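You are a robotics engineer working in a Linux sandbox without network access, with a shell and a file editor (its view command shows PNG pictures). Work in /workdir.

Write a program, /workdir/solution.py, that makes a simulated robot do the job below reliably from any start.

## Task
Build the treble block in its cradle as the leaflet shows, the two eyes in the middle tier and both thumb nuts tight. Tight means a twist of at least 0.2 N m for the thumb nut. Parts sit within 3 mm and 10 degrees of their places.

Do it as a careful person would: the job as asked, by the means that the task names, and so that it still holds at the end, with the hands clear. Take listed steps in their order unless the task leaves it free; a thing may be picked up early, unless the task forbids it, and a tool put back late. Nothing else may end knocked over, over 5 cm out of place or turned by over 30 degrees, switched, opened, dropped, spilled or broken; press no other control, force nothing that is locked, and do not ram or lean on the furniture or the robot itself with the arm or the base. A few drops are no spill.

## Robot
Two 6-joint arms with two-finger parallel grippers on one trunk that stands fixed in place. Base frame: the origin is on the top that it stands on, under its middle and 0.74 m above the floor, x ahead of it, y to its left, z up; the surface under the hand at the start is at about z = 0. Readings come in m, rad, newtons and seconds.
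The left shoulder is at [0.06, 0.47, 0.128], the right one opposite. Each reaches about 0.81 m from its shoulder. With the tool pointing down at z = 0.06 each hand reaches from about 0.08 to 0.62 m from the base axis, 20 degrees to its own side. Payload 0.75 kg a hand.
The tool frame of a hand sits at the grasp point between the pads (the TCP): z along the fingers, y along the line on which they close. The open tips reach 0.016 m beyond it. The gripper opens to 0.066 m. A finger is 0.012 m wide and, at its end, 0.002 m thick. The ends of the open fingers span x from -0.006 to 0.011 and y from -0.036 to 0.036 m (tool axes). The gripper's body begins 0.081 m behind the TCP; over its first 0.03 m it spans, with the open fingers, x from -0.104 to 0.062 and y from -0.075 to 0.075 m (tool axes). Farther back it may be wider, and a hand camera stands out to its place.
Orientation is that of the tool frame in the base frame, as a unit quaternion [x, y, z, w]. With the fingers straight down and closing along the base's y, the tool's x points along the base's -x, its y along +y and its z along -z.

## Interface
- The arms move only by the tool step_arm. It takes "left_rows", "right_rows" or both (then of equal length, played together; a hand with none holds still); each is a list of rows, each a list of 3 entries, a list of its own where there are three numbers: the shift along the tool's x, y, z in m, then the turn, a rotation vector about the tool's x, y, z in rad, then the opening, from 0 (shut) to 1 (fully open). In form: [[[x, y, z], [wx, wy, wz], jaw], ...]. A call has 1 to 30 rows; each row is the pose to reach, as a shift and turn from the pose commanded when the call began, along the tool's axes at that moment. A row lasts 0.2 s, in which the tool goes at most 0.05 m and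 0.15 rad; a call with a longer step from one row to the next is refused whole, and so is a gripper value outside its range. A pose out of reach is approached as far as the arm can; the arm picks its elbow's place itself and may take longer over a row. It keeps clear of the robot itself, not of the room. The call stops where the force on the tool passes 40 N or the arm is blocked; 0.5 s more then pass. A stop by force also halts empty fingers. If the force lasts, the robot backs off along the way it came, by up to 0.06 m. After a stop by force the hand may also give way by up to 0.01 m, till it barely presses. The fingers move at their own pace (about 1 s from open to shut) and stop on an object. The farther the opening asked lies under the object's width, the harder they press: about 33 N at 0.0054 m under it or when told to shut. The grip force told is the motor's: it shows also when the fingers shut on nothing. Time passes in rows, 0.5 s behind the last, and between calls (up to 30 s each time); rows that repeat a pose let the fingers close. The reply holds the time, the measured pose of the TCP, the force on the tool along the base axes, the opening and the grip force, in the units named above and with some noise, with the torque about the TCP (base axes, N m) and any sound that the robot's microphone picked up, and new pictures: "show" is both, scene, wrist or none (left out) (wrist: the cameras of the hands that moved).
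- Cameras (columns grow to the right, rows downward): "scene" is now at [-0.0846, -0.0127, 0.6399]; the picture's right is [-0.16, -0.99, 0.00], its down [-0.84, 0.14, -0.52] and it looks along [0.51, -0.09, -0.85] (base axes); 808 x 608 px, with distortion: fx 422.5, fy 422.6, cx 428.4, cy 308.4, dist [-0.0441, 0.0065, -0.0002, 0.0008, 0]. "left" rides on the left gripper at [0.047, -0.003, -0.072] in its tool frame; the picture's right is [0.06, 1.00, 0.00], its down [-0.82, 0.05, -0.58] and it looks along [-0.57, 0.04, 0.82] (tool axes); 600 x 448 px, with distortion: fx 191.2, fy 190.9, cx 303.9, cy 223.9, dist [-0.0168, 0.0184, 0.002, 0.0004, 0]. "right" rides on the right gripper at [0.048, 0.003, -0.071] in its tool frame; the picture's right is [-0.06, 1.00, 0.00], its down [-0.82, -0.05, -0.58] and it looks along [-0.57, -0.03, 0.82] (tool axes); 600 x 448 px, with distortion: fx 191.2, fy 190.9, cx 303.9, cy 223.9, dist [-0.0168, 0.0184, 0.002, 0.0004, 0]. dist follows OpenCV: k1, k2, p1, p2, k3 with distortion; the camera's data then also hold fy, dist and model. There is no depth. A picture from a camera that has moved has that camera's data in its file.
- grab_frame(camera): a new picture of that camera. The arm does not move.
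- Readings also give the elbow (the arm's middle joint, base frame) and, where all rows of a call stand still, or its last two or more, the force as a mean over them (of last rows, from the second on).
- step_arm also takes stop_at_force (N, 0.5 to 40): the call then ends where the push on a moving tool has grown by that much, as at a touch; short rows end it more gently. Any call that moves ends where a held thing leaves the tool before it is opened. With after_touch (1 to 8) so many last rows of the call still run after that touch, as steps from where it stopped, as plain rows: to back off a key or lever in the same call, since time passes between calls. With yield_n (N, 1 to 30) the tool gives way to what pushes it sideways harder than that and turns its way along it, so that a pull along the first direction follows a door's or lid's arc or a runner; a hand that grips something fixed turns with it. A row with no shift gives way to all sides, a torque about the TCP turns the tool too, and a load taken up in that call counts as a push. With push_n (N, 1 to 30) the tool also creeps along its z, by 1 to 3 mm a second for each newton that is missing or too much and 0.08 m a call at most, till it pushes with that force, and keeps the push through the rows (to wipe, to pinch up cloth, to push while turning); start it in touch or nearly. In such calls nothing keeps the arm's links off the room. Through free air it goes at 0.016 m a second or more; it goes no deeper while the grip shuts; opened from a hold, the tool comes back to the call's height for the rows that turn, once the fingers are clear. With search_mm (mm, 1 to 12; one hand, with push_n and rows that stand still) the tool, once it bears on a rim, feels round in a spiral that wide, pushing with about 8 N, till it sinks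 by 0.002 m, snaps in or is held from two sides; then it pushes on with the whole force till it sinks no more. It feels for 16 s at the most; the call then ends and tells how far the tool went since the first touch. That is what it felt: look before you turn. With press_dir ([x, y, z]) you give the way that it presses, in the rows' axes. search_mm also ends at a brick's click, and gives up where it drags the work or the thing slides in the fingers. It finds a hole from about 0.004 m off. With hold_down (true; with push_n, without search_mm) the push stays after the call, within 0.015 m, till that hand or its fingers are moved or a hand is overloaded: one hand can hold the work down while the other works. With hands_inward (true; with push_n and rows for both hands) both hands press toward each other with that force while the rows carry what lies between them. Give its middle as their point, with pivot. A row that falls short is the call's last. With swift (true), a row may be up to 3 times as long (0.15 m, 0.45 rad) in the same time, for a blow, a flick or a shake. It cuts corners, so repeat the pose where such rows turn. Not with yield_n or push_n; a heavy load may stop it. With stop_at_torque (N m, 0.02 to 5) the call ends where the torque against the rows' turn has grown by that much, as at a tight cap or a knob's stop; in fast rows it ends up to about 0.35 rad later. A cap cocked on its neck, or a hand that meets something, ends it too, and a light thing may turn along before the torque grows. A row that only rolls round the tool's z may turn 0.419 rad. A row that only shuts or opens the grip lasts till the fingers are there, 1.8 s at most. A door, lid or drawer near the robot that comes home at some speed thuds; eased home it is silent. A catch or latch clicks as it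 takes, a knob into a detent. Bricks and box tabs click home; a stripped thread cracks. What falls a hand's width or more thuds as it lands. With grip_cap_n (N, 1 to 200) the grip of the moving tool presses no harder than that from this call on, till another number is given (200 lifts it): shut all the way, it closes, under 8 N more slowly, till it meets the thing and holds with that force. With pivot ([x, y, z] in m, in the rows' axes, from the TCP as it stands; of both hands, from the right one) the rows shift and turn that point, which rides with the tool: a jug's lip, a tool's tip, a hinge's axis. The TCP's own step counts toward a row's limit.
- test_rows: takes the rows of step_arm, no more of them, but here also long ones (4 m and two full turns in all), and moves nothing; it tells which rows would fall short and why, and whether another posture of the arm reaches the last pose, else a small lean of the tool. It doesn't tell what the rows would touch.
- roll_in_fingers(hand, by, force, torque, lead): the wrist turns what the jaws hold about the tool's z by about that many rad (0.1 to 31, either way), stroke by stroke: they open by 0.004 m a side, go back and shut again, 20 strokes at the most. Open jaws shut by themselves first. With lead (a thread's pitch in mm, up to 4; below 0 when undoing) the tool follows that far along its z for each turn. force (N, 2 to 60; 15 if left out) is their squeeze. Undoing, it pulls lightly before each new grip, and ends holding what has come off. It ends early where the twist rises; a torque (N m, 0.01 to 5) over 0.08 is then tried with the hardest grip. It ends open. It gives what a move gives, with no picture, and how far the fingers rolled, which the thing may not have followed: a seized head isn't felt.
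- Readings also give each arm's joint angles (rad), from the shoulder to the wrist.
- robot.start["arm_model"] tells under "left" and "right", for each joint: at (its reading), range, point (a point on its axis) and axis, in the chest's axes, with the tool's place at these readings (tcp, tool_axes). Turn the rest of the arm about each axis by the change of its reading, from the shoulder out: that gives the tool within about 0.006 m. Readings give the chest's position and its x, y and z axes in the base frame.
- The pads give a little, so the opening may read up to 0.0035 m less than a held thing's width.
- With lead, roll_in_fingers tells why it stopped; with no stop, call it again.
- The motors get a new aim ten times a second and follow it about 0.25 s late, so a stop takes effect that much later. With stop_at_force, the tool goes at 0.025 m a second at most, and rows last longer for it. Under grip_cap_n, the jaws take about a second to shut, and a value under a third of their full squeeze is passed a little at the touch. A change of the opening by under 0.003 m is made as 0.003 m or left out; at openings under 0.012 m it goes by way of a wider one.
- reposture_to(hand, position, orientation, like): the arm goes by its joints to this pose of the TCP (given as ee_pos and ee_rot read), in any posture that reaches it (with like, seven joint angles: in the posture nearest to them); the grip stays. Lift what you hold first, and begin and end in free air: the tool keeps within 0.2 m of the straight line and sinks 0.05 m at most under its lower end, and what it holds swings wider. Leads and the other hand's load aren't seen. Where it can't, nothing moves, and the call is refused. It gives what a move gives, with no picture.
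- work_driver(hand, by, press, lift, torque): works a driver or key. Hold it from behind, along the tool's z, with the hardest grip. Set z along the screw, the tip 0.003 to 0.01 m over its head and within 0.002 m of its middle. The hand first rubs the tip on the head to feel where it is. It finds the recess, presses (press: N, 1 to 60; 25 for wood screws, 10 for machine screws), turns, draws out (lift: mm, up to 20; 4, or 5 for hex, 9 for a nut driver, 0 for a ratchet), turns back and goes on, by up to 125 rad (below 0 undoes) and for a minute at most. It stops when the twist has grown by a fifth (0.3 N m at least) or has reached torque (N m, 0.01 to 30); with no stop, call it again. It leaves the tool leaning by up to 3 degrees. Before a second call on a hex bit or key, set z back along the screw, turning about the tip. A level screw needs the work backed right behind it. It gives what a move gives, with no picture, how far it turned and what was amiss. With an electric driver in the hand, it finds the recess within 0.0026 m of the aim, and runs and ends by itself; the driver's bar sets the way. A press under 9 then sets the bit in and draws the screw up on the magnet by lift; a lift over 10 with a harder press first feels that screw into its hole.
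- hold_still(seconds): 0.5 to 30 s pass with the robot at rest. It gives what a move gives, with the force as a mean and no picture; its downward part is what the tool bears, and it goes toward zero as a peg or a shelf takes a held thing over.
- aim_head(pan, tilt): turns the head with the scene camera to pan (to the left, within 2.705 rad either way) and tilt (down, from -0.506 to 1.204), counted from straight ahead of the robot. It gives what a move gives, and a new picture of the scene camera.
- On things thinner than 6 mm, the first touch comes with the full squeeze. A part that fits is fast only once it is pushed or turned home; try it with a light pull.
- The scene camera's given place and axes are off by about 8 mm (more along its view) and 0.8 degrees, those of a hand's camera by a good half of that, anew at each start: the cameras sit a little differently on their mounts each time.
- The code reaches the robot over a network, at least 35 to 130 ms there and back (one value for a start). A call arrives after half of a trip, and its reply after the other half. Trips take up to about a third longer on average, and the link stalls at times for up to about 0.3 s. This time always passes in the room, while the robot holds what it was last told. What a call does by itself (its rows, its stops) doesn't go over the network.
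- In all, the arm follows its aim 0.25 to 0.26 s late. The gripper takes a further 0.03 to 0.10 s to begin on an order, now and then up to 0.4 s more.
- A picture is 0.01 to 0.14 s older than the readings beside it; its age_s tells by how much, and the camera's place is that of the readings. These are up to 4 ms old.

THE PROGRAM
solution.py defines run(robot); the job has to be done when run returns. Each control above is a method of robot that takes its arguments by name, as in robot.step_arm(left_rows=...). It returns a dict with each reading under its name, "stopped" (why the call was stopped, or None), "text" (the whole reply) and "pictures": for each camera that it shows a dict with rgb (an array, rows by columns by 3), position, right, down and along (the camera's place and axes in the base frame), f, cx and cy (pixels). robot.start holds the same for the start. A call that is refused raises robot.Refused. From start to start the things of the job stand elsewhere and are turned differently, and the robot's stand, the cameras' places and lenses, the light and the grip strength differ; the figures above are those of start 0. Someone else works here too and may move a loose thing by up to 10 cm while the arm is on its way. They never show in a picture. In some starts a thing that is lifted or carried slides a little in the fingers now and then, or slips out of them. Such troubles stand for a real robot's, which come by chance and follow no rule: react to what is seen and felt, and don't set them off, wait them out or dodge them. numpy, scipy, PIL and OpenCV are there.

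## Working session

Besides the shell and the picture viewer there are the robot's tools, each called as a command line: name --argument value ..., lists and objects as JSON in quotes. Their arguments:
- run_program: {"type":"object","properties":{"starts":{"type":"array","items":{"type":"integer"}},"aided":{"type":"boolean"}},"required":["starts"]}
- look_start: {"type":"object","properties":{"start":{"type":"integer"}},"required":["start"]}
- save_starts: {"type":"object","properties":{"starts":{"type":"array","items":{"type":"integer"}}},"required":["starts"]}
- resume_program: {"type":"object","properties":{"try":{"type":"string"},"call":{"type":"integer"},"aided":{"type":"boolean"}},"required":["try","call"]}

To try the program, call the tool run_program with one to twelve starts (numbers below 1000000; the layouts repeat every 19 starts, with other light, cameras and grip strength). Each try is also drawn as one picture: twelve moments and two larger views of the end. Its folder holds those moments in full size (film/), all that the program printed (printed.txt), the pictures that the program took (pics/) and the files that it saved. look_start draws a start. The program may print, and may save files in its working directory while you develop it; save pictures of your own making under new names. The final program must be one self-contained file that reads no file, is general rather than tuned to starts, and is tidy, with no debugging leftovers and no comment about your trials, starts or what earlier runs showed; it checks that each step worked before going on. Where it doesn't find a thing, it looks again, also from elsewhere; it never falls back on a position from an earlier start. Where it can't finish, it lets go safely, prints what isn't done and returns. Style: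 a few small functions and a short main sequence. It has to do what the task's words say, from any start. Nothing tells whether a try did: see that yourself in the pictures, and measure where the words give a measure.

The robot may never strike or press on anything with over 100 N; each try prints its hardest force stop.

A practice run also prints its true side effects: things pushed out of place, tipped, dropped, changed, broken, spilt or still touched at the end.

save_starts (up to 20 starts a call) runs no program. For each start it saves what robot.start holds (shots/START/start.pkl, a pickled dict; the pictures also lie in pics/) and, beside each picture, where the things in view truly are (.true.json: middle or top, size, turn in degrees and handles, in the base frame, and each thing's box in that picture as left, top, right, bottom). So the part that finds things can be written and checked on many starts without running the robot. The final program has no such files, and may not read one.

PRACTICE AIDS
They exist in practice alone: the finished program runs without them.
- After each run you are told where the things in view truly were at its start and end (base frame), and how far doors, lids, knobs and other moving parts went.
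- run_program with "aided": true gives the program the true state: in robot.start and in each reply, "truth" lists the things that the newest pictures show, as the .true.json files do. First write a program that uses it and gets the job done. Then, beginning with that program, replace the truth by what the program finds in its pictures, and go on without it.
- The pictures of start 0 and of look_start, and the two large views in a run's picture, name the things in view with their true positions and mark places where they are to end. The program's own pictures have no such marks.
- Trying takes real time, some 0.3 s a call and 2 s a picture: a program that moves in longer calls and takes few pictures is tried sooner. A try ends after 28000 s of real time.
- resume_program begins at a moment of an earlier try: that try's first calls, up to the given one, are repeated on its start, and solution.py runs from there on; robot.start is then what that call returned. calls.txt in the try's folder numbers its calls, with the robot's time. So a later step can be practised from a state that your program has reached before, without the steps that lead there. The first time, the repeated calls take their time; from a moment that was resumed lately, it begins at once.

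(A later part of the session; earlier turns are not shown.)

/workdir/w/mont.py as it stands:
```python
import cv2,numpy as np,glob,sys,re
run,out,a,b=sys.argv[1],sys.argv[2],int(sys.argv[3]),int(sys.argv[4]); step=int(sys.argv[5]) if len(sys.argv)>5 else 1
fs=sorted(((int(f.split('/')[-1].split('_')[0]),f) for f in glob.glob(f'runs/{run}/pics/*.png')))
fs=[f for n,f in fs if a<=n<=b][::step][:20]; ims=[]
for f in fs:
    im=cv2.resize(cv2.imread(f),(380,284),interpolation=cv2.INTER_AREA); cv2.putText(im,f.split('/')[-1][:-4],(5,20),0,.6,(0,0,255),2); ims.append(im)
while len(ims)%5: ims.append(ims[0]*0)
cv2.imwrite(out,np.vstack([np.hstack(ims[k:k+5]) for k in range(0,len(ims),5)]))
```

View /workdir/w/m1.png

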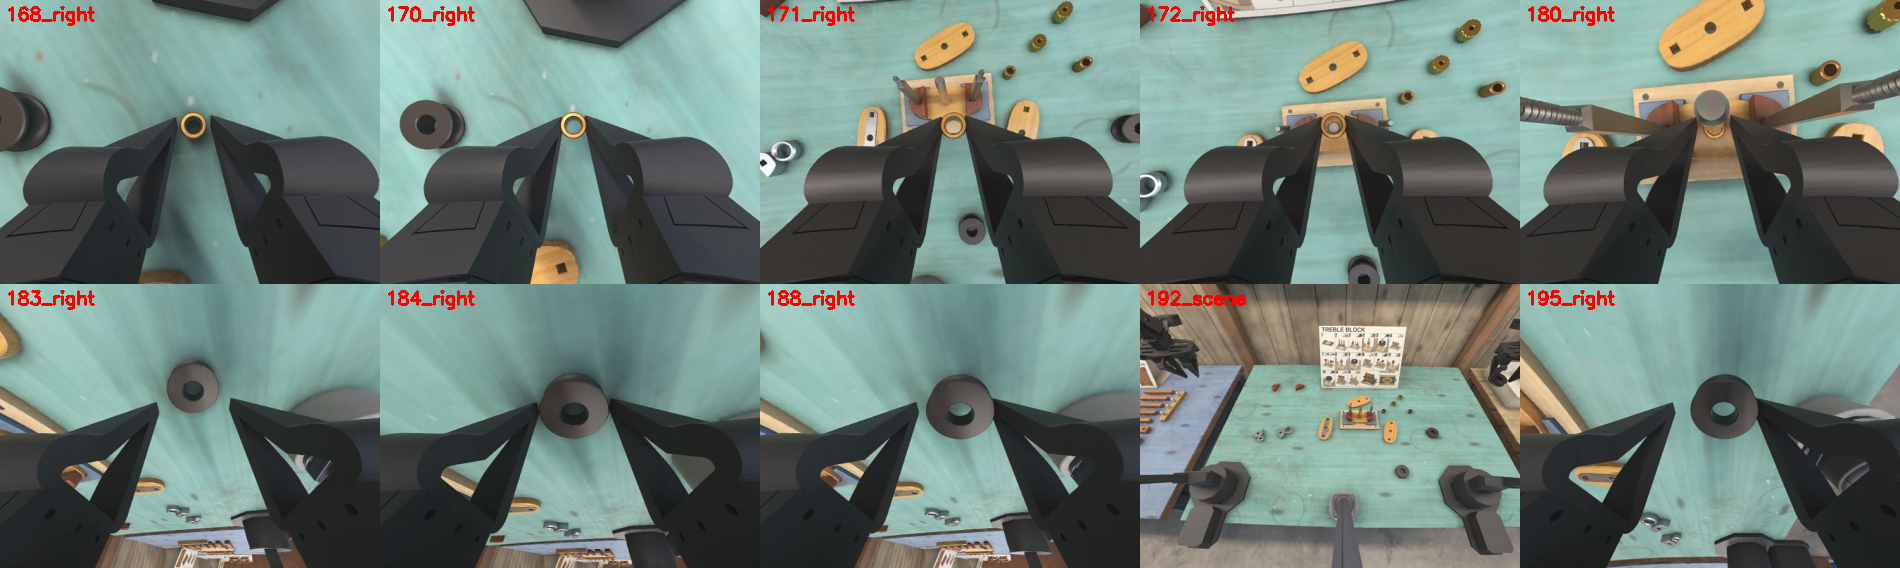

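View /workdir/w/m2.png

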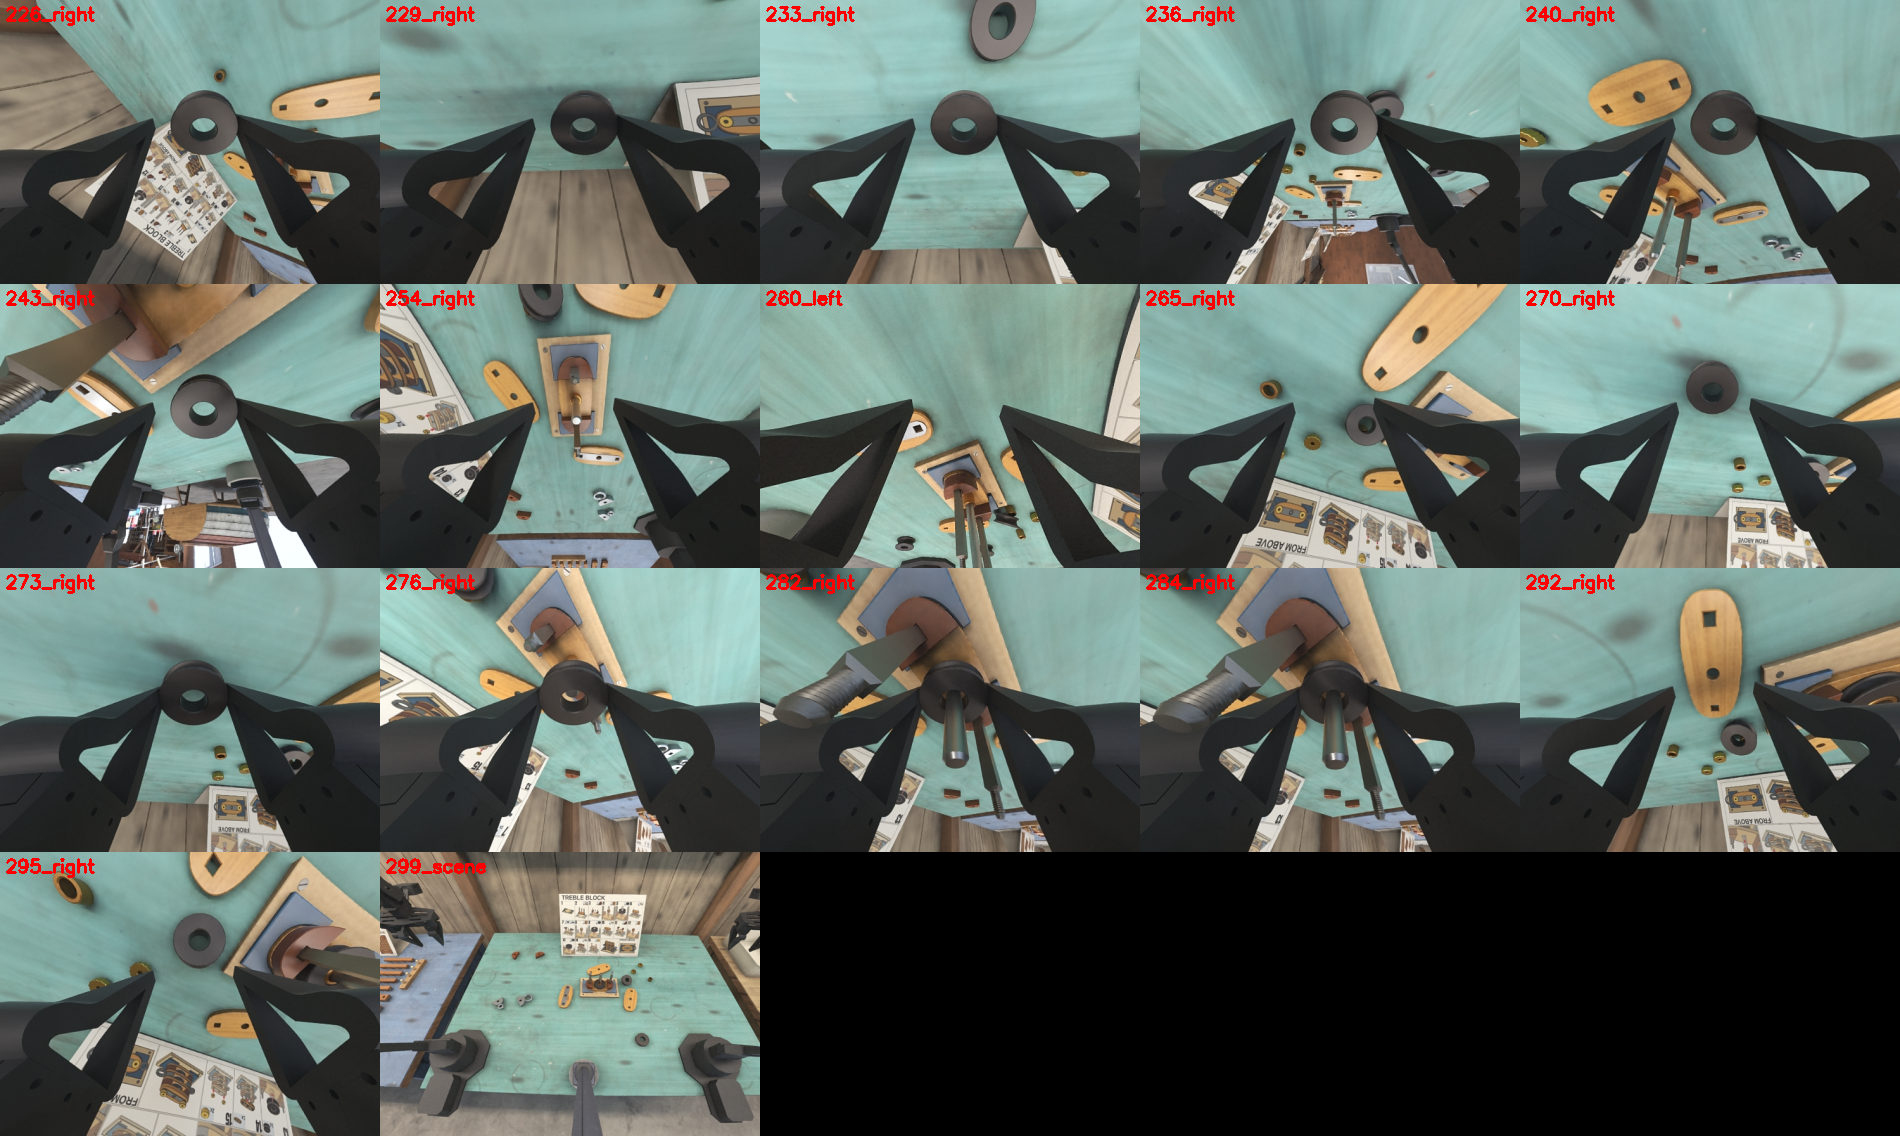

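```bash
cd /workdir && python3 w/mont.py 043_start170 w/m1.png 590 900 6; python3 w/mont.py 043_start77777 w/m2.png 150 600 11; python3 - <<'E'
import cv2,numpy as np,glob
ims=[]
for d in sorted(glob.glob('runs/04[23]*')):
    im=cv2.imread(sorted(glob.glob(d+'/film/*.png'))[-1]); h,w=im.shape[:2]
    c=cv2.resize(im[int(h*.2):int(h*.9),int(w*.1):int(w*.95)],(640,396),interpolation=cv2.INTER_AREA)
    cv2.putText(c,d.split('_')[-1],(5,20),0,.7,(0,0,255),2); ims.append(c)
ims+=[ims[0]*0]*2
cv2.imwrite('w/m3.png',np.vstack([np.hstack(ims[k:k+3]) for k in range(0,12,3)]))
E
```

```text
(no output)
```

View /workdir/w/m1.png

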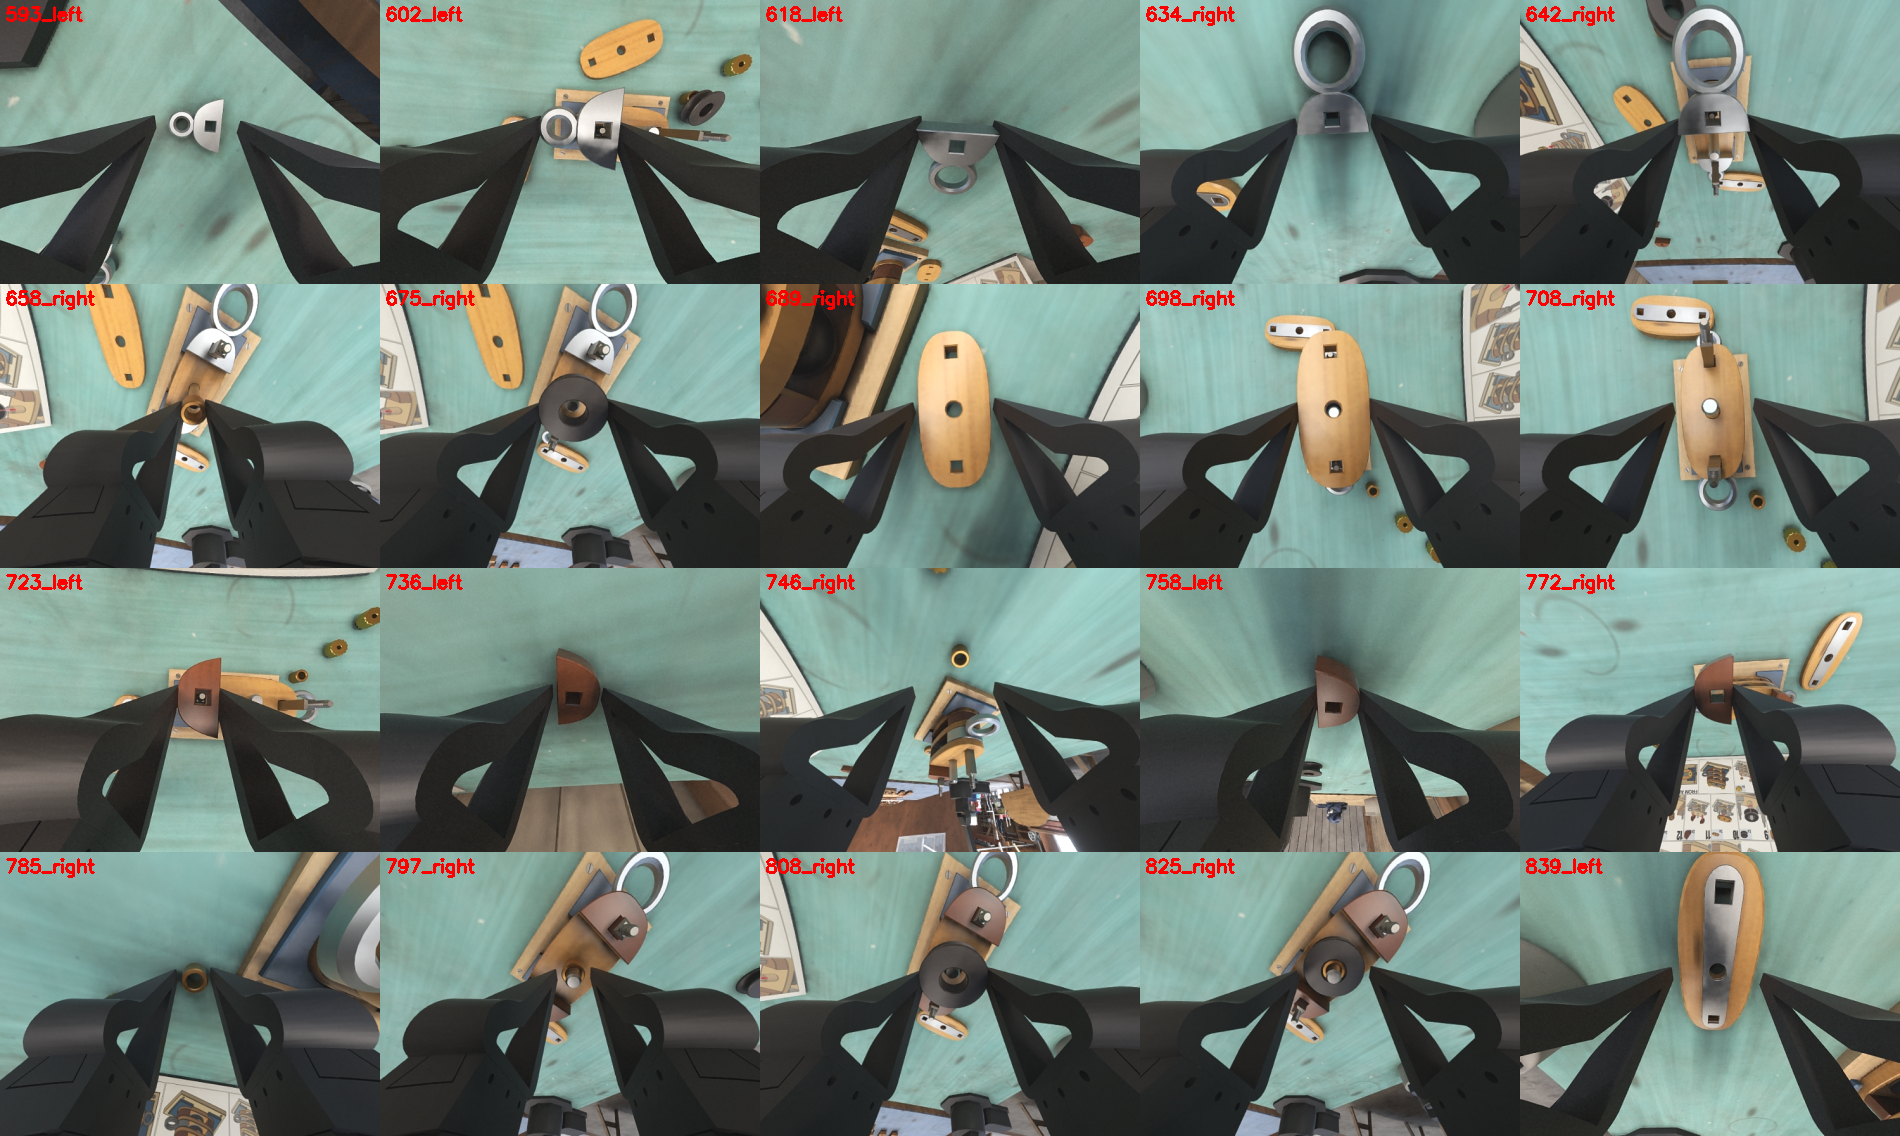

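View /workdir/w/m2.png

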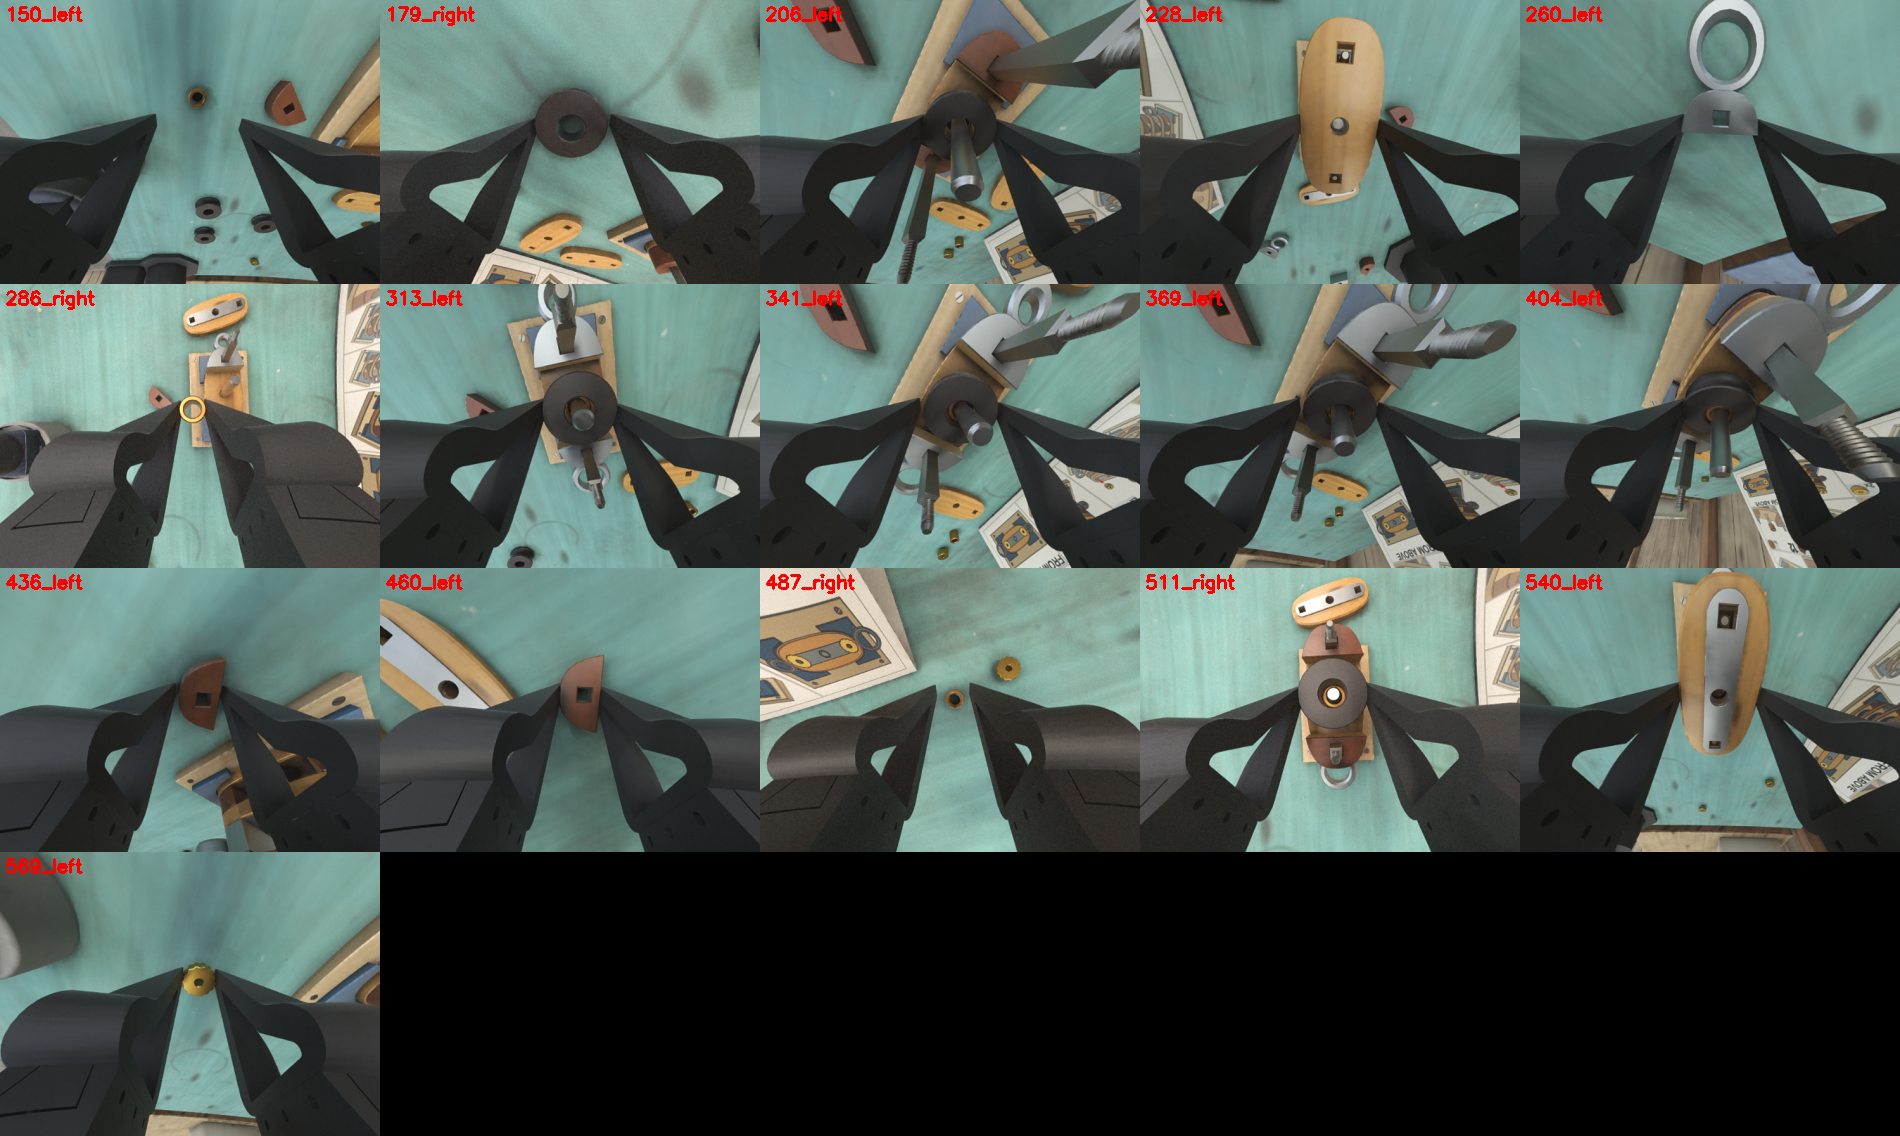

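View /workdir/w/m3.png

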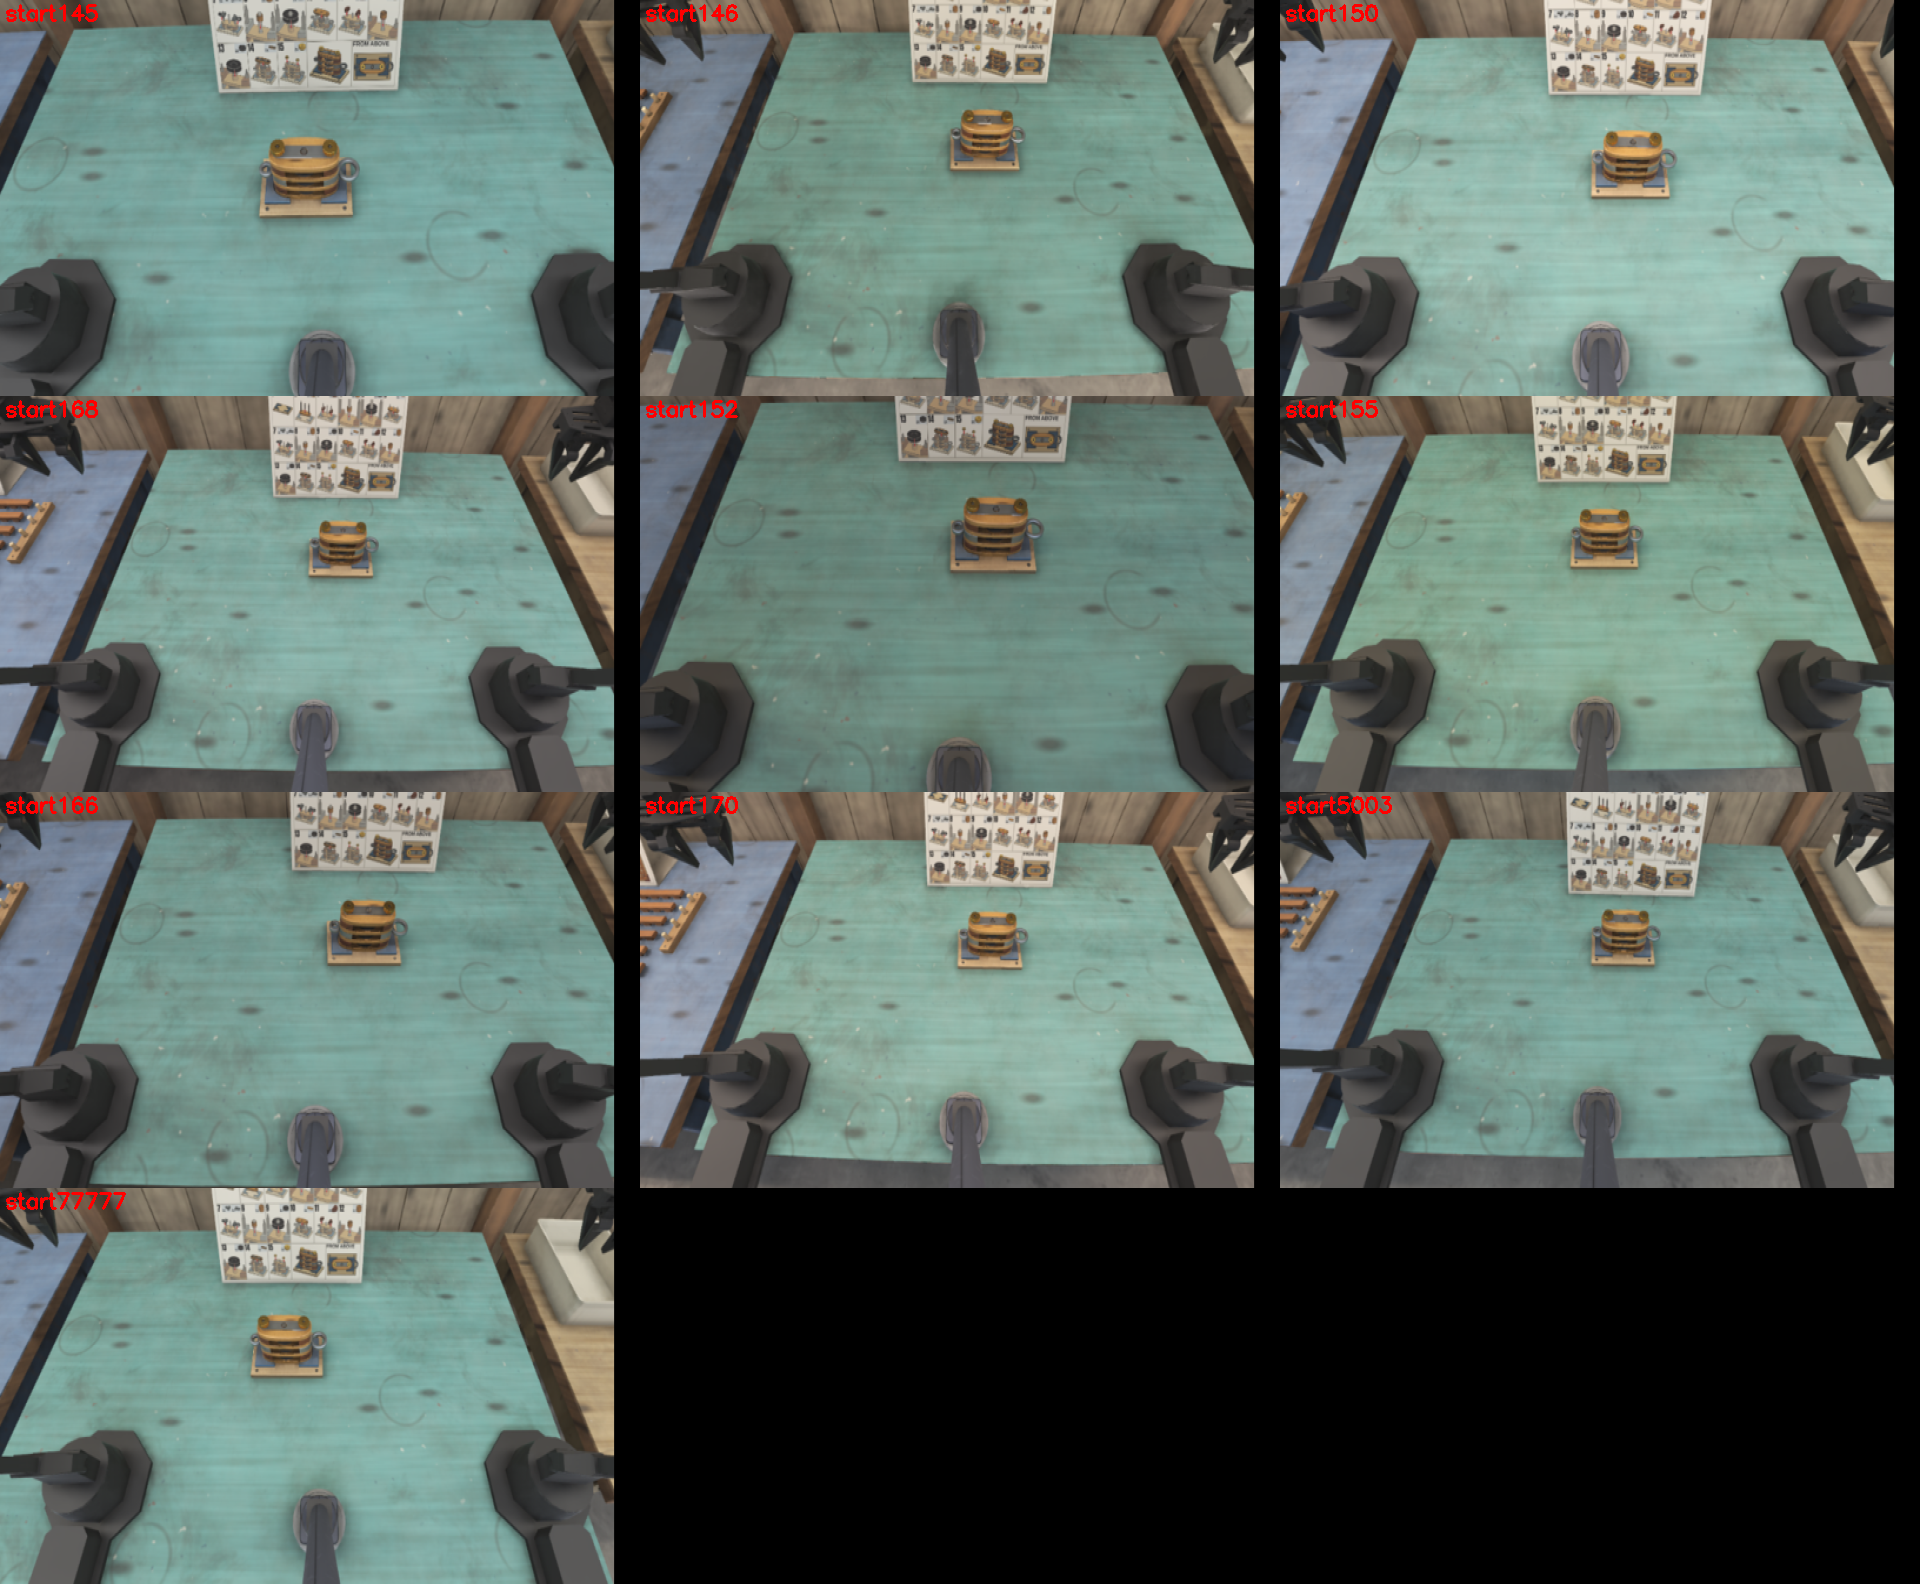

